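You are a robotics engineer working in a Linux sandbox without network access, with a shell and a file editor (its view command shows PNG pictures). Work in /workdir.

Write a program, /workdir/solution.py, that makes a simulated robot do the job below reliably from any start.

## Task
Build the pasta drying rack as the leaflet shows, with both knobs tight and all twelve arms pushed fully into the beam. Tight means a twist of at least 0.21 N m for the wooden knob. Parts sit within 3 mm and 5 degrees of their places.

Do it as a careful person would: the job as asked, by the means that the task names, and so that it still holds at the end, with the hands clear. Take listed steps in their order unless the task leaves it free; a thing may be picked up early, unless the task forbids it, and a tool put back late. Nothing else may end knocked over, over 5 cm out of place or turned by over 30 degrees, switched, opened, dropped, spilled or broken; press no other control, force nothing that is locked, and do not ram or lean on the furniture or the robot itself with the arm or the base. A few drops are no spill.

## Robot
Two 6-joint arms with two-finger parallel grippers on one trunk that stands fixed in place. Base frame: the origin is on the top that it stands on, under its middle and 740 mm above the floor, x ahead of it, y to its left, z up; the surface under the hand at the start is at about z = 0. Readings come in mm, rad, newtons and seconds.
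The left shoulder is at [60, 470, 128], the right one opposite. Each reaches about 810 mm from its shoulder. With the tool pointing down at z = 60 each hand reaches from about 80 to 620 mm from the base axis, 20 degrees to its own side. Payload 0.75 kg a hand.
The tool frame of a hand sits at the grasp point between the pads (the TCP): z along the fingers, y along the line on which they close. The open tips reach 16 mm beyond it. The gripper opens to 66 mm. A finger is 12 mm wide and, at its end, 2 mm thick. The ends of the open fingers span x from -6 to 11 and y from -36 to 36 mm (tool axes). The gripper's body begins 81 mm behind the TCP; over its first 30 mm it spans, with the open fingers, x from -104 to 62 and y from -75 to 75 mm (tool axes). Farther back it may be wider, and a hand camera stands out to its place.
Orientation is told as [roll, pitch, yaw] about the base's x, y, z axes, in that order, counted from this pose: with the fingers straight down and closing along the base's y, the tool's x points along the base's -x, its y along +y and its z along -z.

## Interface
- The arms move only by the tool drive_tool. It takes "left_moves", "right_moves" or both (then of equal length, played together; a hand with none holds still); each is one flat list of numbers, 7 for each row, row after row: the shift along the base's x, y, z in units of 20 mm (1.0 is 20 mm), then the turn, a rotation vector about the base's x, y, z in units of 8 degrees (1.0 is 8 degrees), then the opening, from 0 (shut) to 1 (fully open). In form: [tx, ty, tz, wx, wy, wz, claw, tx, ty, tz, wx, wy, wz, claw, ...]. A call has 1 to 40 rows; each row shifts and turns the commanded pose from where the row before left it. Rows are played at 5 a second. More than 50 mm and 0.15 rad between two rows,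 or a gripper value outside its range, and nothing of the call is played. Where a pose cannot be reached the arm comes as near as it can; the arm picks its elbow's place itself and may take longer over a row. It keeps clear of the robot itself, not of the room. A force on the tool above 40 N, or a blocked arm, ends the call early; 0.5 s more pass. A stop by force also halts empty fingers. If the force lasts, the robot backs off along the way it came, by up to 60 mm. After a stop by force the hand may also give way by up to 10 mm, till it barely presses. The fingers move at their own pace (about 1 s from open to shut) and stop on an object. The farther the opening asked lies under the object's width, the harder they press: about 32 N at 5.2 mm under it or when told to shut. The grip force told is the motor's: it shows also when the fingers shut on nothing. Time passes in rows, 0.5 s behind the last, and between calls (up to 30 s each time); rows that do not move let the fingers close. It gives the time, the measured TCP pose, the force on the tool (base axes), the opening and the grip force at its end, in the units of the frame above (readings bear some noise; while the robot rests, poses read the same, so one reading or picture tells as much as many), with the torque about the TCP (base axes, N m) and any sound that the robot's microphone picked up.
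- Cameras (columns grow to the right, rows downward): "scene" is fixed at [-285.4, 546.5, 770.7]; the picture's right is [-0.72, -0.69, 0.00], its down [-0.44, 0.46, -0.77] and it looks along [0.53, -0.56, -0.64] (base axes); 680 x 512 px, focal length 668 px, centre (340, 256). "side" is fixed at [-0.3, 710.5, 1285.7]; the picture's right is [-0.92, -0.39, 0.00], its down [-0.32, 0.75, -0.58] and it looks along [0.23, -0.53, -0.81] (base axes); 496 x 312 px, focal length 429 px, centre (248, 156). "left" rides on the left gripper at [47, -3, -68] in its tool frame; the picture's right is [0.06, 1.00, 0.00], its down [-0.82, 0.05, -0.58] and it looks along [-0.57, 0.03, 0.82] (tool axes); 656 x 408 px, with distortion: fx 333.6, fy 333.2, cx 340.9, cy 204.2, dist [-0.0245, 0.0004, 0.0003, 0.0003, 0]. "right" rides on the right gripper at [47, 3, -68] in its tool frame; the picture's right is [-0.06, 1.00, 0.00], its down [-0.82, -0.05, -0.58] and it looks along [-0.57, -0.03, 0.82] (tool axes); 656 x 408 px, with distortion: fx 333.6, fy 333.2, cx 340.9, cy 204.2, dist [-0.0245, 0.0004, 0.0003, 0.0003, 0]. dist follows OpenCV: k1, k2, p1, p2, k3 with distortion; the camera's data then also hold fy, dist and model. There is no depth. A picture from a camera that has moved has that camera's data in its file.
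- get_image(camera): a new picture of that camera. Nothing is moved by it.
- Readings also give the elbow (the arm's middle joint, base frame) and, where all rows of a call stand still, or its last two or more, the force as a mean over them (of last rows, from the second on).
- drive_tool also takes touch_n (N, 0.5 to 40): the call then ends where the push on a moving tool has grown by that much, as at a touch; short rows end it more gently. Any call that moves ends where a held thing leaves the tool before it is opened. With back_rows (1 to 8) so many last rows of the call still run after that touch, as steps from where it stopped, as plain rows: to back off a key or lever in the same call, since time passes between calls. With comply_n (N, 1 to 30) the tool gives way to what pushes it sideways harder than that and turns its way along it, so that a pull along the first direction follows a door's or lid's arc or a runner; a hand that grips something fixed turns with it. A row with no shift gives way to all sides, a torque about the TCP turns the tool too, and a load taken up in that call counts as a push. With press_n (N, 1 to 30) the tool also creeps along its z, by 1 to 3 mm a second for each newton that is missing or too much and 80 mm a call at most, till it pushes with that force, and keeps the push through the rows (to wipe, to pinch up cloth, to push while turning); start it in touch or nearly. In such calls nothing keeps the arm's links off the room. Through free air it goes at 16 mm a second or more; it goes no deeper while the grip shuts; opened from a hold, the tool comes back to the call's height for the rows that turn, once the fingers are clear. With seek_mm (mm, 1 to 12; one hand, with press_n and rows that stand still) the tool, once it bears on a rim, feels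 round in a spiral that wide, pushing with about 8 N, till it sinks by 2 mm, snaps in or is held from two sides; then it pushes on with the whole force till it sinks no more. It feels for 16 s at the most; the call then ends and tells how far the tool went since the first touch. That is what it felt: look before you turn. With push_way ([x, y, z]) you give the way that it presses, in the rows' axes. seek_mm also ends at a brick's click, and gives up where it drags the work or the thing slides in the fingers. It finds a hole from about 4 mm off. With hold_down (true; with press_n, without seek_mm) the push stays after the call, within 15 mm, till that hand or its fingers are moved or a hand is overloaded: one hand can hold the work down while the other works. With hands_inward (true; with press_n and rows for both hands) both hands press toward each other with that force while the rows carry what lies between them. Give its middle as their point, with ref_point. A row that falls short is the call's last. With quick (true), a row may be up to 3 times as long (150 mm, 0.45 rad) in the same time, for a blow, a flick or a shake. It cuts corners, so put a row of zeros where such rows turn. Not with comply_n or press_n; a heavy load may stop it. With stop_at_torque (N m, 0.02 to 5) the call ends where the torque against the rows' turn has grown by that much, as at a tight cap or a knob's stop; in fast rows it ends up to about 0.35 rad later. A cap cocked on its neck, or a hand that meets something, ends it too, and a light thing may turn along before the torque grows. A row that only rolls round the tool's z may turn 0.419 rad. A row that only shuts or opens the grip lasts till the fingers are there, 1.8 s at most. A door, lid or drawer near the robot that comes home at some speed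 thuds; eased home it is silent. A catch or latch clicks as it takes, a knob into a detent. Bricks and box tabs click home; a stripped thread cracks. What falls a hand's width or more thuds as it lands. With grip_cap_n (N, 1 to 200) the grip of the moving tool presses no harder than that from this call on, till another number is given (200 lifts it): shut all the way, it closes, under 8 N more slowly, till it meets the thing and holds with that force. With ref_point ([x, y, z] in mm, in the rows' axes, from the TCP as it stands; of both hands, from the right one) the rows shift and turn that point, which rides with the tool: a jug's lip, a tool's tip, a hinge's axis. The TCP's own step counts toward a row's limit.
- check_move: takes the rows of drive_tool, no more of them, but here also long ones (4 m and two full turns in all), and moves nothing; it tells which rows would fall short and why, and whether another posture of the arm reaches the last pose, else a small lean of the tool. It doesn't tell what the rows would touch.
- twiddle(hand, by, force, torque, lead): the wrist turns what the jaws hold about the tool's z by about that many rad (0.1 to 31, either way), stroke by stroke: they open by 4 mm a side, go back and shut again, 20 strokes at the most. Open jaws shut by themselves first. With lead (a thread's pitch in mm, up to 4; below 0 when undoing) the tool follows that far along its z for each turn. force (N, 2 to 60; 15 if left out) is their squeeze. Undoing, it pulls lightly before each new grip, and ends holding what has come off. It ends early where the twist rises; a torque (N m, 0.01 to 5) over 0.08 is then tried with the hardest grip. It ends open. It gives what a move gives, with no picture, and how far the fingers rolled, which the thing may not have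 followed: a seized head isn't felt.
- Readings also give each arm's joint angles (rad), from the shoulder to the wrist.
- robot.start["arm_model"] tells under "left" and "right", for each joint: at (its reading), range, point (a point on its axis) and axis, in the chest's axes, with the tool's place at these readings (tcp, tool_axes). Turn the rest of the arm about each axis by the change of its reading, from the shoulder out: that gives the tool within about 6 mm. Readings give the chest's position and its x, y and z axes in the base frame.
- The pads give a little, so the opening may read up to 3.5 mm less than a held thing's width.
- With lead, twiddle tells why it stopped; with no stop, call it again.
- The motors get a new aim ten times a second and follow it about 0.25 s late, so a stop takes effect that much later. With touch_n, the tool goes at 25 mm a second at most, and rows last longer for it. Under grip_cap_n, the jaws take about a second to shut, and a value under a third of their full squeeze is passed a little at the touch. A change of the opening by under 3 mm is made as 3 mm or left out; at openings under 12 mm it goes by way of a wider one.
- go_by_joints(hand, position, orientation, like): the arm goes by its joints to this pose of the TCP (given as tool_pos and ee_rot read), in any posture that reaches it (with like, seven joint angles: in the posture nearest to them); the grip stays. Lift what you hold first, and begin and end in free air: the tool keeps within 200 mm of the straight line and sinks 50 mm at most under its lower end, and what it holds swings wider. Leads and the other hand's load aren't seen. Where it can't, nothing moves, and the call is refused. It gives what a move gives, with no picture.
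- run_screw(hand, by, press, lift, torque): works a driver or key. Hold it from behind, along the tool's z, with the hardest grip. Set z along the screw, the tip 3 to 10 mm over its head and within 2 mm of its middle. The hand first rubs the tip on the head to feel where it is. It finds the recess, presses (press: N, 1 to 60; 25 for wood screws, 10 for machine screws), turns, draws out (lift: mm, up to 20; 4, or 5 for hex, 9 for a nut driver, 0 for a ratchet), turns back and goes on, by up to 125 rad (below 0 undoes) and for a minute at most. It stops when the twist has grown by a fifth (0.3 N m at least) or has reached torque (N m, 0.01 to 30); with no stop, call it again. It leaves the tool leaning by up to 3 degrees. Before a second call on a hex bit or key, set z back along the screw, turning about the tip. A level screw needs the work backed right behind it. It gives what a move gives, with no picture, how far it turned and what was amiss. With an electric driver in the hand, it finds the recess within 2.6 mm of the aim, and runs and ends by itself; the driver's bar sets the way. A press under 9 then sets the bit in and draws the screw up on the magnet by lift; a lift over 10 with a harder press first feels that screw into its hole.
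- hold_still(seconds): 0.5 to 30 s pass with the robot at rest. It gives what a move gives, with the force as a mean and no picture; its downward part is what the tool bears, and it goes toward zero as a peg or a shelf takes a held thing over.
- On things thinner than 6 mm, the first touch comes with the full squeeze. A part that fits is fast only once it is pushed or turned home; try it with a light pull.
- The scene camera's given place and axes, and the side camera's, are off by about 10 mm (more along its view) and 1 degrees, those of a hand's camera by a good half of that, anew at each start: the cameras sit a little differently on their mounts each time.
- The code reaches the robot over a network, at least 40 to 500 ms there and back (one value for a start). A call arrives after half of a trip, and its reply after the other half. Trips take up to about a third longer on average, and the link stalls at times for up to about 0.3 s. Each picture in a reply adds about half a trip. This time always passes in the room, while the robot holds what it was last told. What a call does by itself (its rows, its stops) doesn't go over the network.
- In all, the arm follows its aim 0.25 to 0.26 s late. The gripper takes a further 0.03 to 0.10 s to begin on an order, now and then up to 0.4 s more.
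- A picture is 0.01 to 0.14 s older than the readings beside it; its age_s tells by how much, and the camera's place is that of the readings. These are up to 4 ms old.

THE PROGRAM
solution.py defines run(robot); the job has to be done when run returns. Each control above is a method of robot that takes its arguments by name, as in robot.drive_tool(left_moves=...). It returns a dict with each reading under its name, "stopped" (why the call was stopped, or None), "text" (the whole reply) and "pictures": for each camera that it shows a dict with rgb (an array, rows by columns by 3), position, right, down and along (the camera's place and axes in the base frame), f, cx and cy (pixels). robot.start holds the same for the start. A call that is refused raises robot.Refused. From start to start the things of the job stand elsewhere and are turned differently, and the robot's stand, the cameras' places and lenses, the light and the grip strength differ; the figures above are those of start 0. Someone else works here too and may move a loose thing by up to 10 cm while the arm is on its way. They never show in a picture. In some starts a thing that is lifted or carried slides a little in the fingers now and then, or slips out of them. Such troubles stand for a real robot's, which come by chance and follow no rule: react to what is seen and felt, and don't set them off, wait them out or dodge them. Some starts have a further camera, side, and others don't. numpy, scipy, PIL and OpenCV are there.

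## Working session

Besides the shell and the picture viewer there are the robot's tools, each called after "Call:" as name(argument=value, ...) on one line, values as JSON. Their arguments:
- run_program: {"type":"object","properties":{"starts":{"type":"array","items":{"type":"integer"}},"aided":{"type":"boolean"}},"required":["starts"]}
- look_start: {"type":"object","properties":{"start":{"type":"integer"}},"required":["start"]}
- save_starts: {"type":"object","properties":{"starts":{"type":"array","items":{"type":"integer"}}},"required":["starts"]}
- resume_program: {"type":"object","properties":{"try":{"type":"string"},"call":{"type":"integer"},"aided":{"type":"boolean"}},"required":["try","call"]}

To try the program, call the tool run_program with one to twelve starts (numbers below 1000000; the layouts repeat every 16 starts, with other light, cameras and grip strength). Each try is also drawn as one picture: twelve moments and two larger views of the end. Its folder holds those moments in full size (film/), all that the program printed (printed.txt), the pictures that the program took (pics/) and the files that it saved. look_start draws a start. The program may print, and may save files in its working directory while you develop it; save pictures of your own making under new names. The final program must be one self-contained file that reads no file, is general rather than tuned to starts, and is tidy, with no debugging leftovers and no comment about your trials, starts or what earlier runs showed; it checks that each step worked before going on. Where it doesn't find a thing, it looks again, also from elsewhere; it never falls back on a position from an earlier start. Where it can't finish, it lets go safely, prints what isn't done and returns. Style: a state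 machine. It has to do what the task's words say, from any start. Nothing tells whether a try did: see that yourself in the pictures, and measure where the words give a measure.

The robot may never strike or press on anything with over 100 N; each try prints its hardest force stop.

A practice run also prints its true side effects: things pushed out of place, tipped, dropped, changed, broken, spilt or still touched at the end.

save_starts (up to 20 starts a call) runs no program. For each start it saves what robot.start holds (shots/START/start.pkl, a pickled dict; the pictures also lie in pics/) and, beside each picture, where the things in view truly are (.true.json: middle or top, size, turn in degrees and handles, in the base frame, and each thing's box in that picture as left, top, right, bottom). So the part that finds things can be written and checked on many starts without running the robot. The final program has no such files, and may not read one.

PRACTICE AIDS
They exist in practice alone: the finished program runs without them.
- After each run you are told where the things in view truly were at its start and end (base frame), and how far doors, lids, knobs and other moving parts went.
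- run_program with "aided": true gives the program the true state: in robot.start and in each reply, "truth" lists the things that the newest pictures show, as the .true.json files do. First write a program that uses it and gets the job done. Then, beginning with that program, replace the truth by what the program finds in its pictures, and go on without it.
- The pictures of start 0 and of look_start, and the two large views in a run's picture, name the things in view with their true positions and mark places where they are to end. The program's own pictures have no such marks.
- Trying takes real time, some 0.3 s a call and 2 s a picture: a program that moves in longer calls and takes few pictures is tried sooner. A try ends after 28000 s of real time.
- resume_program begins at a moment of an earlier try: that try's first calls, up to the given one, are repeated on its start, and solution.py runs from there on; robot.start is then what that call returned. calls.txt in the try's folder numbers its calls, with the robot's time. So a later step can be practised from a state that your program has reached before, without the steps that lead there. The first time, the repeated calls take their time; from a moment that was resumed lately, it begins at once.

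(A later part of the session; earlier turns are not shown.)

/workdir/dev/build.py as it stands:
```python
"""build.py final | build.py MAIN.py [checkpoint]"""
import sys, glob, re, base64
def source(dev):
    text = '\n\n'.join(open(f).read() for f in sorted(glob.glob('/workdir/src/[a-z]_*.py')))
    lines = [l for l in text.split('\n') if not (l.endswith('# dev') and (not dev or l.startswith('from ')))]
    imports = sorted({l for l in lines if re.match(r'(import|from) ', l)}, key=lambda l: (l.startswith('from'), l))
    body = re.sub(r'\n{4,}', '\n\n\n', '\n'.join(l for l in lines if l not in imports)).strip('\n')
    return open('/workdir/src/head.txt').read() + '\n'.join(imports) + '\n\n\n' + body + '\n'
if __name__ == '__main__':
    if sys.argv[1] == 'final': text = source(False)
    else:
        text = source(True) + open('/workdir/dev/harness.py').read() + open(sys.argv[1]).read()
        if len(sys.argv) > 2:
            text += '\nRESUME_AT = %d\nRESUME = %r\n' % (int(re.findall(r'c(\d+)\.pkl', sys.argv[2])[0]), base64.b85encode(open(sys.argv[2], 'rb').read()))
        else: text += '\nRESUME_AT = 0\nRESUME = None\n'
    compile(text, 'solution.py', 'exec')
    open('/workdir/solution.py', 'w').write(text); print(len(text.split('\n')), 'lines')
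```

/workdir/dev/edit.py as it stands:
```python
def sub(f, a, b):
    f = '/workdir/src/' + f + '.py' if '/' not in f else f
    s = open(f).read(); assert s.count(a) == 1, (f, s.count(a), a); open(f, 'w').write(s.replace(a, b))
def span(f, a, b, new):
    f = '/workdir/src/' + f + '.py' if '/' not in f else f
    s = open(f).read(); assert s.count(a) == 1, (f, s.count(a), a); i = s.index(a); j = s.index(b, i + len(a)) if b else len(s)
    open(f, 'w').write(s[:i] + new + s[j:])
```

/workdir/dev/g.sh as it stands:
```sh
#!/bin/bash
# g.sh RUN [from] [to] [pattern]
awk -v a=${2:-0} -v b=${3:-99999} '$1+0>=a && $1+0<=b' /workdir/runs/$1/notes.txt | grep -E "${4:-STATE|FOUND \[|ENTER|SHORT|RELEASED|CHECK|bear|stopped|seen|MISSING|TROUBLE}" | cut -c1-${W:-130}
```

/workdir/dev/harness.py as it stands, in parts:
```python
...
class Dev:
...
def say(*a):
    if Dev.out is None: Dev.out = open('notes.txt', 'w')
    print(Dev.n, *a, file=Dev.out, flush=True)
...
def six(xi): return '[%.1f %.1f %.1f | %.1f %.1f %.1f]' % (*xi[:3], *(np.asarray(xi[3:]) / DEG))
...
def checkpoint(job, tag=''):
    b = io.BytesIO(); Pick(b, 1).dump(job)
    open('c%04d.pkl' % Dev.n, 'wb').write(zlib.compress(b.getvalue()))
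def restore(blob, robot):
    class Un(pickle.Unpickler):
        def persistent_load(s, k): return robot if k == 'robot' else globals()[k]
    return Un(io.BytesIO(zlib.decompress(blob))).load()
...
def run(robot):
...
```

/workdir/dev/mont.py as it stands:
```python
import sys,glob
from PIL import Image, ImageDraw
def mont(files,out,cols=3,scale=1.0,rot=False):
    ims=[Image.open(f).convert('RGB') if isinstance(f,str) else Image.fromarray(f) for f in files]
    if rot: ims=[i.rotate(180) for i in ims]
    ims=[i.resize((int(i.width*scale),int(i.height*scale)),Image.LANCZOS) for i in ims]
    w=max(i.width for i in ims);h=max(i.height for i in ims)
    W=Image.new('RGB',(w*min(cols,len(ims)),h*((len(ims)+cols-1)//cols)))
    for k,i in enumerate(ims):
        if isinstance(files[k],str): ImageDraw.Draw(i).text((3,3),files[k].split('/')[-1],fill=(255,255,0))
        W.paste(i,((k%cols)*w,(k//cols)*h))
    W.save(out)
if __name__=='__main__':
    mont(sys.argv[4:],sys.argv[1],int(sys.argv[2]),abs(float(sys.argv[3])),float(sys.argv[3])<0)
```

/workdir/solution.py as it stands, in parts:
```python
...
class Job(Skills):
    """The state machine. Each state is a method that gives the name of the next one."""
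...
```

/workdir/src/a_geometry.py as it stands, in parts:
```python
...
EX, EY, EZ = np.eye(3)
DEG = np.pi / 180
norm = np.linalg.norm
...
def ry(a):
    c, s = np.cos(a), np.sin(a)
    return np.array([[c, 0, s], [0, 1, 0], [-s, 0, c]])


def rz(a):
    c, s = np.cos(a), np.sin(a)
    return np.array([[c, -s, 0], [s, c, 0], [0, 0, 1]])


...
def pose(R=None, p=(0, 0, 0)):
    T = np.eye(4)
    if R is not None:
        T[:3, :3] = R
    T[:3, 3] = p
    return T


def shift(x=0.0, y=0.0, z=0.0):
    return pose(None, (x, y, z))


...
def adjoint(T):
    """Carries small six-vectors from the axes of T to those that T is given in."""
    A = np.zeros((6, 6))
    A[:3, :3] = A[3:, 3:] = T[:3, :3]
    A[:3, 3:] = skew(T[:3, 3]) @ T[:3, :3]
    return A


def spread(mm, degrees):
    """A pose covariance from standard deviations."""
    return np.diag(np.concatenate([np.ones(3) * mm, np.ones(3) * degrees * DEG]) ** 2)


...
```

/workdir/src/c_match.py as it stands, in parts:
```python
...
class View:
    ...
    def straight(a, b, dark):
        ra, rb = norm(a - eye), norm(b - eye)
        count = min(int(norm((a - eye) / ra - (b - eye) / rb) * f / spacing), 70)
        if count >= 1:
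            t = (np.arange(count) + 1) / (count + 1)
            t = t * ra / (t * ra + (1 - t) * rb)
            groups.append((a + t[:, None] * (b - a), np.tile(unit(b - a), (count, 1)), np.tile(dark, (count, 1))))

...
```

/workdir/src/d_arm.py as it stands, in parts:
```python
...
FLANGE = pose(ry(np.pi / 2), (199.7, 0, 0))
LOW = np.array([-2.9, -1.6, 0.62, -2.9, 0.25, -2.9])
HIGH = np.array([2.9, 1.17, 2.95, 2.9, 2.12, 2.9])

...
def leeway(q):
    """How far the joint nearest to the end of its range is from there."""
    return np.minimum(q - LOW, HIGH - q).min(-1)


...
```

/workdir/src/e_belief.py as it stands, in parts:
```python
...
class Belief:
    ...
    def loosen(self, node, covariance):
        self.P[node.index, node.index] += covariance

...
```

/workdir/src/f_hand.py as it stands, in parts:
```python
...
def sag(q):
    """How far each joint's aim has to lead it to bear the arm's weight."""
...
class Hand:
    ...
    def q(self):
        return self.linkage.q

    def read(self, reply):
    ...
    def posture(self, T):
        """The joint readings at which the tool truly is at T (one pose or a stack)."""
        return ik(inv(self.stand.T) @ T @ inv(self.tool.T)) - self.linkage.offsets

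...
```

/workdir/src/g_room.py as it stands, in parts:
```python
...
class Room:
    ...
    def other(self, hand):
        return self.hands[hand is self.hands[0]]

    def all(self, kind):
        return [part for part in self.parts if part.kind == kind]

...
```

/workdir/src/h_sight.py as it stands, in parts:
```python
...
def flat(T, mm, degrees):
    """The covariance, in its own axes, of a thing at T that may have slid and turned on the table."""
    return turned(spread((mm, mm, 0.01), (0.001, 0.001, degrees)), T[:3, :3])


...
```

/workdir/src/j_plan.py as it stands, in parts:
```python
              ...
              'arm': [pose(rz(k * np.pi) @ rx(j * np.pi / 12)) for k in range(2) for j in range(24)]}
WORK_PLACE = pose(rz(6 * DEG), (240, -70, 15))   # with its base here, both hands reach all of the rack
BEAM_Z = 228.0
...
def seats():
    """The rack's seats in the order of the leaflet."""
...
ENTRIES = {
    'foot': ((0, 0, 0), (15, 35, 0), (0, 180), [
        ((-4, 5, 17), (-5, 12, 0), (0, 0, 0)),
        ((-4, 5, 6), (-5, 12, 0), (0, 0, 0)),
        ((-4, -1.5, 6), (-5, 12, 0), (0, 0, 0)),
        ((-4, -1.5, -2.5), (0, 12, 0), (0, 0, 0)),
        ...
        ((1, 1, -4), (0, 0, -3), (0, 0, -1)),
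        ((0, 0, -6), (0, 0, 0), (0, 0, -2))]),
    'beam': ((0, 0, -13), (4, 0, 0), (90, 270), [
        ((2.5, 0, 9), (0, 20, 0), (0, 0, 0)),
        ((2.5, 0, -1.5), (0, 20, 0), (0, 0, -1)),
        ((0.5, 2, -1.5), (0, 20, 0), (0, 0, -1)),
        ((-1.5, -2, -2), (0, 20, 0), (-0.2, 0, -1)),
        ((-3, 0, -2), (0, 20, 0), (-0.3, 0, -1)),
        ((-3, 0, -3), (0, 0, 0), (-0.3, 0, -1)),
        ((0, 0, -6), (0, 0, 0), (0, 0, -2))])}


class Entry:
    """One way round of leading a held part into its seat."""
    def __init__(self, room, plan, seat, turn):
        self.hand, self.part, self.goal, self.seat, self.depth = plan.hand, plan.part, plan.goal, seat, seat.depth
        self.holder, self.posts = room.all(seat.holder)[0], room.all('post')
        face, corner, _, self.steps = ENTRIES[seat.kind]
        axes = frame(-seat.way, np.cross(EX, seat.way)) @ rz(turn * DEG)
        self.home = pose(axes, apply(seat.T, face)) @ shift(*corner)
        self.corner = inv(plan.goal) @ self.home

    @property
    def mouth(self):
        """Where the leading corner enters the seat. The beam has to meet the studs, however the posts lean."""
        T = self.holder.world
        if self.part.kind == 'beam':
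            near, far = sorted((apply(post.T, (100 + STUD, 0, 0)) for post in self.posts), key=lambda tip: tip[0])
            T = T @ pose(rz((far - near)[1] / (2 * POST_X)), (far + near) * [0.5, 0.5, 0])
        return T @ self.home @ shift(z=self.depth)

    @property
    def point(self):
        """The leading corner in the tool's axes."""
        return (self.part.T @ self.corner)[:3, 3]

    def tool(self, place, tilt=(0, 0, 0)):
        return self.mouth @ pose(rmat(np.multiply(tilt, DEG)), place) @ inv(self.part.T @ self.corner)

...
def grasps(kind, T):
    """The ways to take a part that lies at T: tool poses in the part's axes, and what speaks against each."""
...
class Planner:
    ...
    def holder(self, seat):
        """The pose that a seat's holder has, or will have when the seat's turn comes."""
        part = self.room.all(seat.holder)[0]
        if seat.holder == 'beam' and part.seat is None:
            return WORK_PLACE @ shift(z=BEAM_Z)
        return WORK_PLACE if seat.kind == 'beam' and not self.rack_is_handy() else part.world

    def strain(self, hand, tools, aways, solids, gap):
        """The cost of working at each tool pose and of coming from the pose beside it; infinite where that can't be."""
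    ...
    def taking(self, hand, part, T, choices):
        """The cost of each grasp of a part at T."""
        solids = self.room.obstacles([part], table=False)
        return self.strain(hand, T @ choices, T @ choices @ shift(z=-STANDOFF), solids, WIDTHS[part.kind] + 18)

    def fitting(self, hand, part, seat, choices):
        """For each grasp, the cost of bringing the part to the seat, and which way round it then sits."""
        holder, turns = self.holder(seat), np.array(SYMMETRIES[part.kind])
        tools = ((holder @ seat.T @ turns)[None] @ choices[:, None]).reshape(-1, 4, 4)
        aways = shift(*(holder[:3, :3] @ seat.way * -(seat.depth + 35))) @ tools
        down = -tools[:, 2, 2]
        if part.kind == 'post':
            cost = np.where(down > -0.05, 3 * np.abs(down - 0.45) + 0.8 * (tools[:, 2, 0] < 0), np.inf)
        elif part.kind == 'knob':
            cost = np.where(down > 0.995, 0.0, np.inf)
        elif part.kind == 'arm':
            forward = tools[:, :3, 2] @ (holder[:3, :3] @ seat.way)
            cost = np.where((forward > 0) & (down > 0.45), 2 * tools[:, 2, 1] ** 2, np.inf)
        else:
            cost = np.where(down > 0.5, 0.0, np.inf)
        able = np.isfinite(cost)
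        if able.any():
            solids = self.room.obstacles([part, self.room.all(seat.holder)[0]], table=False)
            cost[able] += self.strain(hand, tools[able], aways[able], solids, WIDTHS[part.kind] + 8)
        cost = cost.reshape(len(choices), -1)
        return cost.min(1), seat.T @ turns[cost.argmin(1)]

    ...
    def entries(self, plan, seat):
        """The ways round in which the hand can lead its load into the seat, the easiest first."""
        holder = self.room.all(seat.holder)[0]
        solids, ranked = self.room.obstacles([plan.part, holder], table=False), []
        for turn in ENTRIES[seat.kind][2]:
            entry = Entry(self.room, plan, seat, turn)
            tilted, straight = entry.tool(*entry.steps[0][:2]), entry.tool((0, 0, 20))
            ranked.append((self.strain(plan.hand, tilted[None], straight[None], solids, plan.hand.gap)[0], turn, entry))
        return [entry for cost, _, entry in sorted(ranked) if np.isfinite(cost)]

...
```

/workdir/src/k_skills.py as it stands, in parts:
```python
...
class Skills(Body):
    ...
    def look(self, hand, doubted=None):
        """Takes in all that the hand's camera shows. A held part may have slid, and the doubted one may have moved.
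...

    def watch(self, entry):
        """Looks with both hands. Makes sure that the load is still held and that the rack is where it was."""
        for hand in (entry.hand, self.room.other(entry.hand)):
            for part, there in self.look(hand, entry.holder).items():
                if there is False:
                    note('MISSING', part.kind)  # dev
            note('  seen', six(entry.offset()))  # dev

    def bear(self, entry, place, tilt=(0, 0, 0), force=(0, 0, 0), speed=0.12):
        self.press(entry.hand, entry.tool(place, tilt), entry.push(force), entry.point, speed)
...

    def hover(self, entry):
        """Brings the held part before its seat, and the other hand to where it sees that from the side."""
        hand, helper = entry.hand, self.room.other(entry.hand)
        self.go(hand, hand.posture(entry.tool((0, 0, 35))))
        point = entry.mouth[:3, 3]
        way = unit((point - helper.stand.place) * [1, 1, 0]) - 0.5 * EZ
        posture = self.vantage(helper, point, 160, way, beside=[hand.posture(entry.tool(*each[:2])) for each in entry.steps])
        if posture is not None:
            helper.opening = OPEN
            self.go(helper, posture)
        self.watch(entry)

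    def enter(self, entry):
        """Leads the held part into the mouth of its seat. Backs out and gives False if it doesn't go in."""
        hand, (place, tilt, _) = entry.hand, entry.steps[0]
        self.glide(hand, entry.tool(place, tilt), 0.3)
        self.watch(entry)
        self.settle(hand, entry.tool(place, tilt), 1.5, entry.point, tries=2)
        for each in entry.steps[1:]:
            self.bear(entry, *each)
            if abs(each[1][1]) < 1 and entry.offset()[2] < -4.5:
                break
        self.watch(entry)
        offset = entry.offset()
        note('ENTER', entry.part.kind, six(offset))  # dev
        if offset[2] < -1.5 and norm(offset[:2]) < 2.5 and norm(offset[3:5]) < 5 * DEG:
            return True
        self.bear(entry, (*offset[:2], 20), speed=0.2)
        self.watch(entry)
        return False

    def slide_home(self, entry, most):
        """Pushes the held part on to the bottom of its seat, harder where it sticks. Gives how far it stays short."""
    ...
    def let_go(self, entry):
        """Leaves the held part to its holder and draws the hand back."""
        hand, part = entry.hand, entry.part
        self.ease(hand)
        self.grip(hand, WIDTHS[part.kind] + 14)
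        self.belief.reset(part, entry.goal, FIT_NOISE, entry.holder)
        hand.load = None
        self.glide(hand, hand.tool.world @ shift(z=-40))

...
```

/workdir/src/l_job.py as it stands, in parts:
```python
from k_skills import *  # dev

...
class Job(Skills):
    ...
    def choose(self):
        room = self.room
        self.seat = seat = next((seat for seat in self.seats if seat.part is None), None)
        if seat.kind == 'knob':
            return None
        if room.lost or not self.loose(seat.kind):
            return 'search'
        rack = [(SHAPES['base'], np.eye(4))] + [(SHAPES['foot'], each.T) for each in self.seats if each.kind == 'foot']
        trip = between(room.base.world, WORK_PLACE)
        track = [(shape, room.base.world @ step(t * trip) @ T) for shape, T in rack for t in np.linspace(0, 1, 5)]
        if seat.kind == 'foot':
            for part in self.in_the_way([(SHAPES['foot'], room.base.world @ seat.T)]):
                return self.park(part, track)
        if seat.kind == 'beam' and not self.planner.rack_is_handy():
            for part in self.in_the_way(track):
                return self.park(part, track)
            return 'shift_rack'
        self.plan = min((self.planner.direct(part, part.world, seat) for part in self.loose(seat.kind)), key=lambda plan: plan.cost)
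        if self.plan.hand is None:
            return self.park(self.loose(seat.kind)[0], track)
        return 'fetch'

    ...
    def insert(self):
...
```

```bash
cd /workdir && dev/g.sh 017_start14 0 9999 "STATE|ENTER|SHORT|CHECK|bear|stopped|seen|MISSING|TROUBLE|drag|FOUND" | head -90
```

```text
163 STATE set_aside beam
179 STATE choose beam
179 STATE set_aside beam
195 STATE choose beam
195 STATE shift_rack beam
204   drag [-67.3 49.1 -0.0 | -0.0 0.0 -4.7] [0.0 0.0 -0.0 | 0.0 -0.0 0.0]
206   drag [-42.0 35.7 -0.0 | -0.0 0.0 -6.0] [0.4 0.4 0.3 | -0.2 0.2 0.2]
208   drag [-26.6 22.7 -0.0 | -0.0 0.0 -5.0] [0.4 0.3 0.3 | -0.8 0.2 0.5]
210   drag [-10.7 11.5 -0.0 | -0.0 0.0 -3.8] [0.5 0.3 0.3 | -0.8 0.1 0.6]
212   drag [-0.0 2.1 -0.0 | -0.0 0.0 -1.1] [0.5 0.2 0.3 | -1.1 0.2 0.5]
216 STATE choose beam
216 STATE fetch beam
225 STATE insert beam
228   seen [1.8 0.2 32.5 | -0.8 -0.1 -0.1]
229   seen [0.3 -0.7 32.2 | 0.2 -0.0 -1.4]
231   seen [2.1 -0.3 7.6 | -0.0 19.8 0.2]
232   seen [2.3 -0.2 7.1 | 0.1 19.4 0.1]
234   bear [ 2.5  0.  -1.5] (0, 20, 0) (0, 0, -1) [2.8 -0.5 -2.5 | -0.3 20.1 -0.2]
235   bear [ 0.5  2.  -1.5] (0, 20, 0) (0, 0, -1) [-0.0 2.0 -3.0 | -0.4 20.2 -0.4]
236   bear [-1.5 -2.  -2. ] (0, 20, 0) (-0.2, 0, -1) [-2.5 -1.0 -3.2 | -0.3 20.5 -0.6]
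237   bear [-3  0 -2] (0, 20, 0) (-0.3, 0, -1) [-4.1 -0.4 -5.0 | -0.5 20.1 -0.6]
238   bear [-3  0 -3] (0, 0, 0) (-0.3, 0, -1) [-3.8 -0.7 -7.2 | -0.9 0.3 -0.4]
239   seen [-3.8 -0.6 -7.0 | -0.9 0.3 -0.4]
240   seen [-3.4 -0.5 -7.0 | -0.9 -0.1 -0.1]
240 ENTER beam [-3.4 -0.5 -7.0 | -0.9 -0.1 -0.1]
241   bear [-3.4 -0.5 20. ] (0, 0, 0) (0, 0, 0) [-3.1 -0.5 17.2 | -0.2 -0.2 0.1]
242   seen [-3.1 -0.5 17.3 | -0.2 -0.2 0.1]
243   seen [-3.1 -0.6 17.1 | -0.3 -0.2 -0.1]
245   seen [1.9 0.6 7.6 | 0.1 20.0 -0.4]
246   seen [1.8 0.7 7.6 | 0.1 20.0 -0.5]
248   bear [ 2.5  0.  -1.5] (0, 20, 0) (0, 0, -1) [3.2 -0.2 -2.6 | -0.3 20.0 0.0]
249   bear [ 0.5  2.  -1.5] (0, 20, 0) (0, 0, -1) [0.7 1.7 -2.8 | -0.7 20.3 -0.1]
250   bear [-1.5 -2.  -2. ] (0, 20, 0) (-0.2, 0, -1) [-1.7 -2.0 -2.9 | -0.4 20.2 0.0]
251   bear [-3  0 -2] (0, 20, 0) (-0.3, 0, -1) [-2.9 -1.2 -4.5 | -0.5 20.0 0.1]
252   bear [-3  0 -3] (0, 0, 0) (-0.3, 0, -1) [-3.8 -0.8 -6.0 | -0.7 0.3 -0.3]
253   seen [-3.9 -1.8 -7.6 | -4.0 0.3 -0.1]
254   seen [-3.5 -0.7 -6.7 | -0.9 0.8 -0.2]
254 ENTER beam [-3.5 -0.7 -6.7 | -0.9 0.8 -0.2]
255   bear [-3.5 -0.7 20. ] (0, 0, 0) (0, 0, 0) [-4.4 -1.2 17.3 | -0.4 0.2 0.0]
256   seen [-4.3 -1.2 17.4 | -0.4 0.2 -0.0]
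257   seen [-4.4 -1.0 17.7 | -0.3 0.2 -0.0]
259   seen [2.3 -0.7 8.1 | 0.2 19.9 -0.2]
260   seen [2.5 -0.8 8.4 | 0.0 20.1 -0.3]
261   bear [ 2.5  0.  -1.5] (0, 20, 0) (0, 0, -1) [2.2 1.0 -2.6 | 0.3 19.8 0.2]
262   bear [ 0.5  2.  -1.5] (0, 20, 0) (0, 0, -1) [0.5 2.1 -2.6 | 0.2 19.7 -0.3]
263   bear [-1.5 -2.  -2. ] (0, 20, 0) (-0.2, 0, -1) [-0.5 -0.2 -2.8 | 0.1 19.5 0.1]
264   bear [-3  0 -2] (0, 20, 0) (-0.3, 0, -1) [-2.7 0.5 -2.4 | 0.2 19.6 0.1]
265   bear [-3  0 -3] (0, 0, 0) (-0.3, 0, -1) [-2.6 0.7 -1.2 | -0.1 -0.2 0.3]
266   bear [ 0  0 -6] (0, 0, 0) (0, 0, -2) [1.0 1.0 -6.5 | 0.3 -0.4 0.0]
267   seen [1.2 -0.1 -7.9 | -5.1 -0.4 -0.1]
268   seen [1.3 -0.6 -7.0 | -8.5 -0.4 -0.2]
268 ENTER beam [1.3 -0.6 -7.0 | -8.5 -0.4 -0.2]
269   bear [ 1.3 -0.6 20. ] (0, 0, 0) (0, 0, 0) [1.3 -1.0 17.2 | -0.0 0.1 -0.1]
270   seen [1.4 -1.2 17.4 | -0.0 0.2 -0.0]
271   seen [1.0 -1.7 17.7 | -0.3 0.1 -0.1]
273   seen [1.9 -1.5 6.7 | 0.2 20.1 -0.1]
274   seen [1.9 -1.7 7.3 | -0.5 20.3 -0.1]
276   bear [ 2.5  0.  -1.5] (0, 20, 0) (0, 0, -1) [4.2 2.2 -2.8 | 0.4 19.7 0.1]
277   bear [ 0.5  2.  -1.5] (0, 20, 0) (0, 0, -1) [1.9 3.2 -2.5 | 0.3 19.7 0.1]
278   bear [-1.5 -2.  -2. ] (0, 20, 0) (-0.2, 0, -1) [-1.2 0.3 -2.1 | 0.4 19.6 0.1]
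279   bear [-3  0 -2] (0, 20, 0) (-0.3, 0, -1) [-1.4 0.4 -2.4 | 0.4 19.7 0.1]
280   bear [-3  0 -3] (0, 0, 0) (-0.3, 0, -1) [-2.9 -0.2 -0.4 | -0.3 -0.5 -0.2]
281   bear [ 0  0 -6] (0, 0, 0) (0, 0, -2) [-0.2 0.6 -6.5 | 0.2 -0.1 -0.4]
282   seen [-0.2 -2.0 -5.9 | -8.3 -0.1 -0.6]
283   seen [0.4 -1.1 -6.7 | -8.4 0.0 -0.5]
283 ENTER beam [0.4 -1.1 -6.7 | -8.4 0.0 -0.5]
284   bear [ 0.4 -1.1 20. ] (0, 0, 0) (0, 0, 0) [1.0 -2.6 18.1 | -0.0 0.1 0.0]
285   seen [1.0 -2.6 18.1 | -0.0 0.1 0.0]
286   seen [0.8 -2.6 18.2 | -0.1 0.0 -0.1]
288   seen [2.4 0.5 7.2 | -0.0 19.7 -0.0]
289   seen [2.3 0.7 7.0 | 0.3 19.4 -0.1]
291   bear [ 2.5  0.  -1.5] (0, 20, 0) (0, 0, -1) [3.3 -0.1 -1.3 | -0.2 20.2 0.0]
292   bear [ 0.5  2.  -1.5] (0, 20, 0) (0, 0, -1) [0.7 1.9 -2.6 | -0.2 20.1 0.1]
293   bear [-1.5 -2.  -2. ] (0, 20, 0) (-0.2, 0, -1) [-0.7 -1.5 -3.7 | -0.2 19.8 -0.3]
294   bear [-3  0 -2] (0, 20, 0) (-0.3, 0, -1) [-3.3 -0.4 -3.5 | -0.2 20.1 -0.2]
295   bear [-3  0 -3] (0, 0, 0) (-0.3, 0, -1) [-3.3 0.1 -6.4 | -0.4 0.3 -0.2]
296   seen [-3.3 0.2 -6.3 | -0.4 0.3 -0.2]
297   seen [-3.1 0.0 -6.3 | -0.3 0.4 -0.2]
297 ENTER beam [-3.1 0.0 -6.3 | -0.3 0.4 -0.2]
298   bear [-3.1  0.  20. ] (0, 0, 0) (0, 0, 0) [-2.9 0.7 18.2 | -0.1 0.1 0.2]
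299   seen [-2.9 0.7 18.2 | -0.1 0.1 0.2]
300   seen [-2.8 0.9 18.0 | -0.1 0.1 0.1]
302   seen [2.7 0.8 6.9 | -0.0 19.7 -0.1]
303   seen [2.5 0.8 6.6 | 0.1 19.6 -0.2]
306   bear [ 2.5  0.  -1.5] (0, 20, 0) (0, 0, -1) [3.2 0.2 1.4 | -0.1 20.2 -0.0]
307   bear [ 0.5  2.  -1.5] (0, 20, 0) (0, 0, -1) [0.8 2.1 -1.3 | -0.0 20.1 0.0]
308   bear [-1.5 -2.  -2. ] (0, 20, 0) (-0.2, 0, -1) [-1.3 -1.7 -1.4 | -0.1 20.1 -0.2]
309   bear [-3  0 -2] (0, 20, 0) (-0.3, 0, -1) [-3.6 -0.5 -2.2 | -0.1 20.3 -0.2]
310   bear [-3  0 -3] (0, 0, 0) (-0.3, 0, -1) [-3.0 -0.3 -4.4 | -0.4 0.0 -0.3]
311   bear [ 0  0 -6] (0, 0, 0) (0, 0, -2) [0.2 -0.4 -9.6 | -0.3 -0.1 -0.2]
```

```bash
cd /workdir && dev/g.sh 017_start14 312 9999; dev/g.sh 017_start14 231 240 "follow" | grep -v foot; R=runs/017_start14; python3 dev/mont.py tmp/a.png 2 0.7 $R/v0231_*.jpg $R/v0232_*.jpg $R/v0240_*.jpg $R/v0268_*.jpg
```

```text
312   seen [0.2 -0.4 -9.6 | -0.3 -0.1 -0.2]
313   seen [0.0 -0.5 -9.9 | -0.2 -0.3 -0.2]
313 ENTER beam [0.0 -0.5 -9.9 | -0.2 -0.3 -0.2]
313 STATE fasten beam
314   bear [  0.   -0.5 -13.9] (0, 0, 0) (0, 0, -1.0) [0.6 -1.1 -17.0 | -0.3 -0.1 -0.4]
315   bear [  0.6  -1.1 -21. ] (0, 0, 0) (0, 0, -1.0) [0.6 -1.0 -23.6 | -0.4 0.0 -0.6]
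316   bear [  0.6  -1.  -27.6] (0, 0, 0) (0, 0, -1.0) [0.2 -0.9 -30.3 | -0.4 -0.0 -0.5]
317   bear [  0.2  -0.9 -34.3] (0, 0, 0) (0, 0, -1.0) [0.1 -0.9 -36.5 | -0.4 0.0 -0.6]
318   bear [  0.1  -0.9 -40.5] (0, 0, 0) (0, 0, -1.0) [0.1 -0.8 -39.1 | -0.1 0.5 -0.5]
319   bear [  0.1  -0.8 -41. ] (0, 0, 0) (0, 0, -1.0) [-0.1 -0.5 -39.0 | -0.0 0.6 -0.5]
320   bear [ -0.1  -0.5 -41. ] (0, 0, 0) (0, 0, -5.0) [-0.4 -0.7 -39.2 | -0.2 0.8 -0.6]
320 SHORT 0.7981780508703338
323 STATE check beam
326 CHECK beam [True, True] [-0.5 -0.9 0.9 | -0.2 -0.5 1.5]
326 STATE choose beam
231   follow right base 10 n47 s1.00 ok  [-0.0 0.3 0.7 | 0.0 -0.0 -0.2] chi 2
232   follow left post 13 n130 s0.93 ok  [-0.1 -0.1 0.1 | 0.1 0.1 0.2] chi 3
232   follow left post 12 n108 s0.94 ok  [-0.5 -0.1 -0.1 | -0.3 -0.1 -0.2] chi 6
232   follow left beam 11 n152 s1.00 ok  [-0.1 0.5 -0.6 | 0.4 -0.0 0.4] chi 6
239   follow right beam 11 n60 s0.91 ok  [-0.2 -0.1 0.4 | 0.0 -0.0 0.1] chi 3
240   follow left post 13 n108 s0.89 ok  [-0.2 0.9 -0.1 | 0.1 0.2 -0.1] chi 12
240   follow left post 12 n91 s0.93 ok  [-0.1 0.4 0.5 | -0.3 -0.3 0.1] chi 9
240   follow left beam 11 n166 s0.97 ok  [-0.1 0.1 0.1 | 0.4 0.0 0.3] chi 3
```

View /workdir/tmp/a.png

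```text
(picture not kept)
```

```bash
cd /workdir && python3 - <<'E'
import sys; sys.path.insert(0, 'dev')
from edit import *
sub('j_plan', """        ((0, 0, -6), (0, 0, 0), (0, 0, -2))])}
""", """        ((0, 0, -6), (0, 0, 0), (0, 0, -2))]),
    'knob': ((0, 0, -11), (4, 0, 0), range(0, 360, 45), [
        ((2.5, 0, 9), (0, 15, 0), (0, 0, 0)),
        ((2.5, 0, -1), (0, 15, 0), (0, 0, -1)),
        ((0.5, 1.5, -1), (0, 15, 0), (0, 0, -1)),
        ((-1.5, -1.5, -1.5), (0, 15, 0), (-0.2, 0, -1)),
        ((-2, 0, -1.5), (0, 15, 0), (-0.2, 0, -1)),
        ((-2, 0, -2), (0, 0, 0), (-0.2, 0, -1)),
        ((0, 0, -4), (0, 0, 0), (0, 0, -2))])}
""")
sub('k_skills', """        self.watch(entry)
        offset = entry.offset()
""", """        self.unsettle()
        self.watch(entry)
        offset = entry.offset()
""")
sub('k_skills', "norm(offset[:2]) < 2.5 and norm(offset[3:5]) < 5 * DEG", "norm(offset[:2]) < 4 and norm(offset[3:5]) < 4 * DEG")
sub('k_skills', """        self.bear(entry, (*offset[:2], 20), speed=0.2)
""", """        self.bear(entry, (*offset[:2], 20), speed=0.2)
        self.unsettle()
""")
sub('k_skills', "    def watch(self, entry):", '''    def unsettle(self):
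        """The rack has been touched: it may have slid a little, and what stands on its base may have swayed."""
        base = self.room.base
        self.belief.loosen(base, flat(base.T, 0.7, 0.3))
        for part in self.room.parts:
            if part.seat and part.kind == 'post':
                about = adjoint(shift(-100))
                self.belief.loosen(part, about @ spread(0.05, 0.5) @ about.T)
            elif part.seat and part.kind == 'beam':
                self.belief.loosen(part, spread((1.5, 1.5, 0.1), (0.3, 0.1, 0.8)))

    def watch(self, entry):''')
sub('l_job', "        if seat.kind == 'knob':\n            return None\n", "        if seat.kind == 'arm':\n            return None\n")
E
cat > dev/e12.py <<'E'
def fasten(self):
    entry = self.entry; hand = entry.hand; helper = self.room.other(hand)
    def report(tag):
        say(tag, six(entry.offset()), 'lead', ((hand.aim - hand.q - sag(hand.q)) / DEG).round(2), 'q6 %.2f' % hand.q[5], 'M', hand.torque)
    report('AT')
    say('SHORT', self.slide_home(entry, 5)); report('AT'); self.look(helper, entry.holder); report('AT seen')
    return None
Job.fasten = fasten
def main(robot, job):
    job.run()
E
python3 dev/build.py dev/e12.py runs/017_start14/c0326.pkl && cd dev && timeout 300 python3 dry.py 14 017_start14 | tail -8; grep -E "STATE|TROUB" ../tmp/dry/notes.txt | head -10 | tr '\n' ';'
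```

```text
2054 lines
calls 326 real 3 s, cpu 3 s
326 STATE choose beam;326 TROUBLE no hand can take the knob;326 STATE recover knob;326 STATE choose knob;326 TROUBLE no hand can take the knob;326 STATE recover knob;326 STATE choose knob;326 TROUBLE no hand can take the knob;
```

```bash
cd /workdir && cat > dev/load.py <<'E'
"""from load import *; job = load('017_start14', 326): the current sources with a checkpoint."""
import sys, os, re
sys.path.insert(0, '/workdir/dev')
import build
exec(compile(build.source(True) + open('/workdir/dev/harness.py').read(), 'src', 'exec'), globals())
Dev.out = sys.stdout; Dev.save_pics = False
def load(run, n): return restore(open(f'/workdir/runs/{run}/c{n:04d}.pkl', 'rb').read(), None)
E
cd dev && python3 - <<'E'
from load import *
job = load('017_start14', 326); room = job.room
print([k.place for k in room.all('knob')], room.base.place, room.leaflet.place)
seat = job.seats[5]
for k in room.all('knob'):
    ch, own = grasps('knob', k.world)
    for h in room.hands:
        print(h.name, np.isfinite(job.planner.taking(h, k, k.world, ch)).sum(), np.isfinite(job.planner.fitting(h, k, seat, ch)[0]).sum())
h = room.hands[1]
for s in job.seats[5:7]:
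  p = (job.planner.holder(s) @ s.T)[:3, 3]
  for dz in (11, 25, 40, 60):
    q = h.posture(pose(rz(1) @ ry(np.pi), p + dz * EZ)); print(p, dz, q, leeway(q))
print(h.linkage.offsets / DEG)
E
python3 - <<'E'
import pickle
st=pickle.load(open('/workdir/shots/14/start.pkl','rb'))
m=st['arm_model']['right']; print(type(m), [ (j['range']) for j in m['joints']] if isinstance(m,dict) and 'joints' in m else m)
E
```

```text
[array([ 442.62, -204.93,   11.05]), array([ 507.56, -363.41,   10.98])] [239.9  -72.45  15.11] [545.22 -84.21   0.  ]
left 0 0
right 35 0
left 0 0
right 43 0
[285.27 -67.07 267.17] 11 [1.05 0.43 0.79 0.   1.94 0.13] 0.1723956489884343
[285.27 -67.07 267.17] 25 [1.05 0.47 0.69 0.   2.02 0.13] 0.06721385177942307
[285.27 -67.07 267.17] 40 [1.05 0.52 0.54 0.   2.11 0.13] -0.08282484615019692
[285.27 -67.07 267.17] 60 [1.05 0.66 0.19 0.   2.31 0.13] -0.4252320928270097
[193.94 -78.13 267.06] 11 [1.23 0.22 1.12 0.   1.83 0.31] 0.2894814139659523
[193.94 -78.13 267.06] 25 [1.23 0.23 1.05 0.   1.89 0.31] 0.2346635640168424
[193.94 -78.13 267.06] 40 [1.23 0.25 0.97 0.   1.95 0.31] 0.17237582125733986
[193.94 -78.13 267.06] 60 [1.23 0.29 0.84 0.   2.04 0.31] 0.0807710264783097
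[ 0.58 -0.33  0.07 -0.43 -1.54 -3.57]
<class 'dict'> {'at': [0.09355, -0.40212, 0.0, 1.80589, -0.00192, 1.74673, 0.0925], 'range': [[-3.05433, 3.05433], [-1.81514, 1.22173], [0.0, 0.0], [0.03491, 3.10669], [-3.05433, 3.05433], [-1.8326, 2.19911], [-3.05433, 3.05433]], 'point': [[60.0, -470.0, -48.0], [60.0, -470.0, 0.0], [60.0, -470.0, 0.0], [-2.3, -475.9, 299.4], [194.0, -457.4, 332.6], [292.2, -448.2, 349.3], [291.3, -448.5, 244.5]], 'axis': [[0.0, 0.0, 1.0], [-0.0935, 0.9956, 0.0], [0.0, 0.0, 0.0], [-0.0935, 0.9956, 0.0], [0.9818, 0.0922, 0.1662], [-0.0932, 0.9956, -0.0019], [-0.0087, -0.0027, -1.0]], 'slides': [False, False, False, False, False, False, False], 'tcp': [290.6, -448.7, 149.5], 'tool_axes': [[-1.0, 0.0001, 0.0079], [0.0001, 1.0, -0.0027], [-0.0079, -0.0027, -1.0]]}
```

```bash
cd /workdir && python3 - <<'E'
import sys; sys.path.insert(0, 'dev')
from edit import *
sub('j_plan', "-(seat.depth + 35)", "-(seat.depth + (8 if part.kind == 'knob' else 30))")
sub('j_plan', """            tilted, straight = entry.tool(*entry.steps[0][:2]), entry.tool((0, 0, 20))
            ranked.append((self.strain(plan.hand, tilted[None], straight[None], solids, plan.hand.gap)[0], turn, entry))
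""", """            tools = np.array([entry.tool(*entry.steps[0][:2]), entry.tool((0, 0, 3))])
            ranked.append((self.strain(plan.hand, tools, np.array([entry.hover] * 2), solids, plan.hand.gap).sum(), turn, entry))
""")
sub('j_plan', "    def tool(self, place", """    @property
    def hover(self):
        return self.tool((0, 0, 30), self.steps[0][1])

    def tool(self, place""")
sub('k_skills', "hand.posture(entry.tool((0, 0, 35)))", "hand.posture(entry.hover)")
sub('k_skills', "self.bear(entry, (*offset[:2], 20), speed=0.2)", "self.bear(entry, (*offset[:2], entry.steps[0][0][2] + 3), speed=0.2)")
sub('k_skills', "hand.tool.world @ shift(z=-40))", "hand.tool.world @ shift(z=-24 if part.kind == 'knob' else -40))")
E
python3 dev/build.py dev/e12.py runs/017_start14/c0326.pkl && cd dev && timeout 300 python3 dry.py 14 017_start14 | tail -8; grep -E "STATE|TROUB" ../tmp/dry/notes.txt | head -10 | tr '\n' ';'
```

```text
2058 lines
calls 381 real 1 s, cpu 1 s
326 STATE choose beam;326 STATE fetch knob;344 STATE insert knob;344 TROUBLE the knob cannot be led in with this grasp;344 STATE recover knob;344 STATE choose knob;344 STATE fetch knob;364 STATE insert knob;364 TROUBLE the knob cannot be led in with this grasp;364 STATE recover knob;
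```

```bash
cd /workdir/dev && python3 - <<'E'
from load import *
job = restore(open('/workdir/tmp/dry/c0344.pkl','rb').read(), None); room = job.room
seat = job.seats[5]; plan = job.plan; h = plan.hand
print(plan.part.T, plan.cost)
for turn in ENTRIES['knob'][2]:
    e = Entry(room, plan, seat, turn)
    print(turn, h.posture(e.hover), h.posture(e.tool((0,0,3))))
E
```

```text
[[-0.5   0.87  0.    2.75]
 [ 0.87  0.5  -0.   -0.  ]
 [-0.    0.   -1.   21.05]
 [ 0.    0.    0.    1.  ]] 0.8217886269828409
0 [ 0.96  0.71  0.19  0.29  2.42 -0.99] [ 1.06  0.52  0.56  0.    2.1  -1.08]
45 [ 1.04  0.73  0.19  0.06  2.51 -1.06] [ 1.06  0.52  0.56  0.    2.1  -1.08]
90 [ 1.13  0.72  0.19 -0.21  2.47 -1.17] [ 1.06  0.52  0.56  0.    2.1  -1.08]
135 [ 1.18  0.68  0.19 -0.34  2.34 -1.19] [ 1.06  0.52  0.56  0.    2.1  -1.08]
180 [ 1.17  0.37  0.73 -0.24  1.93 -1.07] [ 1.06  0.52  0.56  0.    2.1  -1.08]
225 [ 1.08  0.24  0.93 -0.05  1.75 -1.07] [ 1.06  0.52  0.56  0.    2.1  -1.08]
270 [ 0.97  0.29  0.84  0.18  1.83 -1.11] [ 1.06  0.52  0.56  0.    2.1  -1.08]
315 [ 0.93  0.61  0.3   0.33  2.23 -1.02] [ 1.06  0.52  0.56  0.    2.1  -1.08]
```

```bash
cd /workdir && sed -i 's/LOW = np.array(\[-2.9, -1.6, 0.62,/LOW = np.array([-2.9, -1.6, 0.52,/; s/2.9, 2.12, 2.9\]/2.9, 2.14, 2.9]/' src/d_arm.py && sed -i 's/(240, -70, 15)/(235, -85, 15)/' src/j_plan.py && python3 dev/build.py dev/e12.py runs/017_start14/c0326.pkl && cd dev && timeout 300 python3 dry.py 14 017_start14 | tail -8; grep -E "STATE|TROUB" ../tmp/dry/notes.txt | head -10 | tr '\n' ';'
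```

```text
2058 lines
calls 483 real 5 s, cpu 6 s
326 STATE choose beam;326 STATE fetch knob;335 STATE insert knob;435 TROUBLE the knob does not go in;435 STATE recover knob;435 STATE choose knob;435 STATE set_aside knob;456 STATE choose knob;456 STATE fetch knob;464 STATE insert knob;
```

Call:
resume_program(try="017_start14", call=326)

```text
start 14: the program ran to its end; ended at 623 s after 42 calls; force stops 0; side effects: pr knob0 is still touched; picture: runs/018_start14/film.png
truly, at the start (base frame, mm): rack base middle [316.0, -107.0, 15.0], turned 100.0 degrees; cross foot middle [282.0, 63.0, 15.0], turned -5.0 degrees; rack post middle [367.0, -6.0, 15.0], turned -91.0 degrees; cross foot middle [331.0, -337.0, 15.0], turned -3.0 degrees; rack post middle [379.0, -258.0, 15.0], turned -90.0 degrees; rack beam middle [301.0, 151.0, 13.0], turned 90.0 degrees; drying arm middle [262.0, 286.0, 19.0], turned -92.0 degrees; drying arm middle [302.0, 284.0, 19.0], turned -92.0 degrees; drying arm middle [342.0, 283.0, 19.0], turned -92.0 degrees; drying arm middle [382.0, 281.0, 19.0], turned -92.0 degrees; drying arm middle [422.0, 279.0, 19.0], turned -92.0 degrees; drying arm middle [462.0, 278.0, 19.0], turned -92.0 degrees; drying arm middle [253.0, -504.0, 19.0], turned -100.0 degrees; drying arm middle [292.0, -511.0, 19.0], turned -100.0 degrees; drying arm middle [332.0, -518.0, 19.0], turned -100.0 degrees; drying arm middle [371.0, -524.0, 19.0], turned -100.0 degrees
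truly, at the end (base frame, mm): rack base middle [238.0, -75.0, 15.0], turned 96.0 degrees; cross foot middle [134.0, -87.0, 15.0], turned -84.0 degrees; rack post middle [192.0, -80.0, 139.0], turned -84.0 degrees; cross foot middle [342.0, -63.0, 15.0], turned -84.0 degrees; rack post middle [285.0, -70.0, 139.0], turned 6.0 degrees; rack beam middle [239.0, -75.0, 243.0], turned -83.0 degrees; drying arm middle [262.0, 286.0, 19.0], turned -92.0 degrees; drying arm middle [302.0, 284.0, 19.0], turned -92.0 degrees; drying arm middle [342.0, 283.0, 19.0], turned -92.0 degrees; drying arm middle [382.0, 281.0, 19.0], turned -92.0 degrees; drying arm middle [422.0, 279.0, 19.0], turned -92.0 degrees; drying arm middle [462.0, 278.0, 19.0], turned -92.0 degrees; drying arm middle [253.0, -504.0, 19.0], turned -100.0 degrees; drying arm middle [292.0, -511.0, 19.0], turned -100.0 degrees; drying arm middle [332.0, -518.0, 19.0], turned -100.0 degrees; drying arm middle [371.0, -524.0, 19.0], turned -100.0 degrees
calls 368 real 100 s, cpu 7 s
```

```bash
cd /workdir && W=150 dev/g.sh 018_start14 0 9999 "STATE|ENTER|SHORT|CHECK|bear|stopped|seen|MISSING|TROUBLE|AT |follow.*knob|reach" | head -70; ls runs/018_start14/v* | xargs -n1 basename | tr '\n' ' '
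```

```text
326 STATE choose beam
326 STATE fetch knob
329   follow right knob 23 n67 s0.92 ok  [-0.3 0.2 -0.3 | 0.0 0.0 -0.0] chi 6
329   follow right knob 16 n73 s0.96 ok  [0.3 0.2 0.4 | 0.1 -0.0 -0.1] chi 3
331   follow right knob 23 n58 s0.94 ok  [-0.2 -0.0 -0.1 | -0.0 0.0 -0.0] chi 1
331   follow right knob 16 n76 s0.90 ok  [-0.1 -0.0 0.4 | 0.1 0.0 0.0] chi 2
335 STATE insert knob
338   follow right knob 16 n42 s0.80 ok  [0.0 0.7 0.7 | -0.1 0.0 0.0] chi 1
338   seen [-1.0 2.5 29.0 | -0.6 15.4 -1.5]
339   follow left knob 16 n37 s0.70 ok  [-0.2 -0.2 -0.1 | 0.0 0.0 0.0] chi 1
339   seen [-1.0 2.3 28.8 | -0.3 15.6 -1.6]
341   follow right knob 16 n50 s0.84 ok  [0.0 0.2 0.3 | 0.2 0.0 0.0] chi 1
341   seen [4.2 2.3 8.4 | 0.0 14.8 -0.3]
342   follow left knob 16 n55 s0.56 NO  [-0.1 -0.2 -0.4 | 0.2 0.0 0.0] chi 1
342 MISSING knob
342   seen [4.3 2.2 8.3 | 0.1 14.8 -0.3]
344   bear [ 2.5  0.  -1. ] (0, 15, 0) (0, 0, -1) [2.8 -1.5 -0.7 | 0.2 15.1 0.4]
345   bear [ 0.5  1.5 -1. ] (0, 15, 0) (0, 0, -1) [-0.4 -1.5 -0.3 | -0.1 15.2 0.4]
346   bear [-1.5 -1.5 -1.5] (0, 15, 0) (-0.2, 0, -1) [-2.2 -2.8 -0.0 | -0.2 15.3 -0.0]
347   bear [-2.   0.  -1.5] (0, 15, 0) (-0.2, 0, -1) [-2.6 -2.5 0.1 | -0.2 15.3 0.1]
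348   bear [-2  0 -2] (0, 0, 0) (-0.2, 0, -1) [-2.6 -0.5 0.5 | -0.1 0.5 0.3]
349   bear [ 0  0 -4] (0, 0, 0) (0, 0, -2) [-0.1 0.0 0.2 | -0.1 0.8 0.1]
350   follow right knob 16 n50 s0.82 ok  [0.0 0.2 0.2 | 0.1 0.0 0.0] chi 0
350   seen [-1.8 -2.3 -0.2 | 0.4 0.1 1.0]
351   follow left knob 16 n47 s0.93 ok WIDER [0.4 -4.6 2.5 | 10.2 0.0 -0.0] chi 7
351   seen [-2.3 -3.2 3.5 | 7.4 -7.0 1.1]
351 ENTER knob [-2.3 -3.2 3.5 | 7.4 -7.0 1.1]
352   bear [-2.3 -3.2 12. ] (0, 0, 0) (0, 0, 0) [-3.9 -2.9 10.6 | 0.4 -0.0 -0.0]
353   follow right knob 16 n53 s0.81 ok WIDER [-0.1 2.3 -3.2 | -6.7 -0.1 0.0] chi 3
353   seen [-0.7 -1.5 7.8 | -4.7 5.1 -0.5]
354   follow left knob 16 n48 s0.70 ok WIDER [-0.1 -3.4 1.7 | 11.3 0.1 -0.0] chi 7
354   seen [-0.8 -1.7 10.8 | 3.4 -2.8 -0.5]
356   seen [1.9 1.2 8.8 | 0.0 14.9 -0.4]
357   seen [1.9 1.2 8.8 | 0.0 14.9 -0.4]
358   bear [ 2.5  0.  -1. ] (0, 15, 0) (0, 0, -1) [3.5 1.4 0.4 | 0.1 15.0 0.0]
359   bear [ 0.5  1.5 -1. ] (0, 15, 0) (0, 0, -1) [1.1 1.4 -1.3 | 0.0 15.0 -0.2]
360   bear [-1.5 -1.5 -1.5] (0, 15, 0) (-0.2, 0, -1) [-2.8 -0.1 -1.1 | 0.0 15.2 -0.4]
361   bear [-2.   0.  -1.5] (0, 15, 0) (-0.2, 0, -1) [-3.0 0.6 -1.2 | 0.0 15.2 -0.2]
362   bear [-2  0 -2] (0, 0, 0) (-0.2, 0, -1) [-3.2 1.0 -2.0 | 0.1 -0.0 -0.3]
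363   bear [ 0  0 -4] (0, 0, 0) (0, 0, -2) [-0.3 1.3 -2.4 | 0.0 0.0 -0.4]
364   follow right knob 16 n53 s0.79 ok WIDER [0.0 1.3 -3.1 | -7.0 -0.0 -0.0] chi 3
364   seen [1.4 2.0 -5.7 | -5.3 5.2 -1.4]
365   follow left knob 16 n47 s0.76 ok WIDER [0.2 -4.1 2.1 | 7.6 0.1 0.0] chi 4
365   seen [0.6 1.1 -2.6 | 0.0 -0.2 -1.3]
365 ENTER knob [0.6 1.1 -2.6 | 0.0 -0.2 -1.3]
365 STATE fasten knob
365 AT [0.6 1.1 -2.6 | 0.0 -0.2 -1.3] lead [-0.03 -0.71  0.99 -0.16 -0.32 -0.11] q6 -0.62 M [-0.22  0.19  0.06]
366   bear [ 0.6  1.1 -6.6] (0, 0, 0) (0, 0, -1.0) [1.0 1.5 -2.8 | 0.1 0.5 -0.1]
367   bear [ 1.   1.5 -6.8] (0, 0, 0) (0, 0, -5.0) [2.1 2.9 -2.6 | 0.5 0.5 0.0]
367 SHORT 11.391026185851914
367 AT [2.1 2.9 -2.6 | 0.5 0.5 0.0] lead [-0.29  0.07  1.04 -0.45 -0.01 -0.2 ] q6 -0.65 M [-0.02  0.17  0.04]
368   follow left knob 16 n48 s0.69 ok  [0.1 -0.1 -0.3 | 0.1 0.0 0.0] chi 1
368 AT seen [0.6 1.1 -2.9 | 0.7 0.4 1.0] lead [-0.29  0.07  1.04 -0.45 -0.01 -0.2 ] q6 -0.65 M [-0.02  0.17  0.04]
v0329_right.jpg v0331_right.jpg v0338_right.jpg v0339_left.jpg v0341_right.jpg v0342_left.jpg v0350_right.jpg v0351_left.jpg v0353_right.jpg v0354_left.jpg v0356_right.jpg v0357_left.jpg v0364_right.jpg v0365_left.jpg v0368_left.jpg 
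```

```bash
cd /workdir && cat > dev/crop.py <<'E'
"""crop.py out.png cols scale x0 y0 x1 y1 files..."""
import sys, cv2, numpy as np, os
out, cols, scale = sys.argv[1], int(sys.argv[2]), float(sys.argv[3]); x0, y0, x1, y1 = map(int, sys.argv[4:8]); ims = []
for f in sys.argv[8:]:
    im = cv2.resize(cv2.imread(f)[y0:y1, x0:x1], None, fx=scale, fy=scale, interpolation=cv2.INTER_CUBIC)
    cv2.putText(im, os.path.basename(f), (3, 14), 0, .45, (0, 255, 255), 1); ims.append(im)
while len(ims) % cols: ims.append(0 * ims[0])
cv2.imwrite(out, np.vstack([np.hstack(ims[i:i + cols]) for i in range(0, len(ims), cols)]))
E
R=runs/018_start14; python3 dev/crop.py tmp/a.png 3 1 270 20 750 440 $R/v0331_*.jpg $R/v0341_*.jpg $R/v0342_*.jpg $R/v0351_*.jpg $R/v0364_*.jpg $R/v0368_*.jpg
```

```text
(no output)
```

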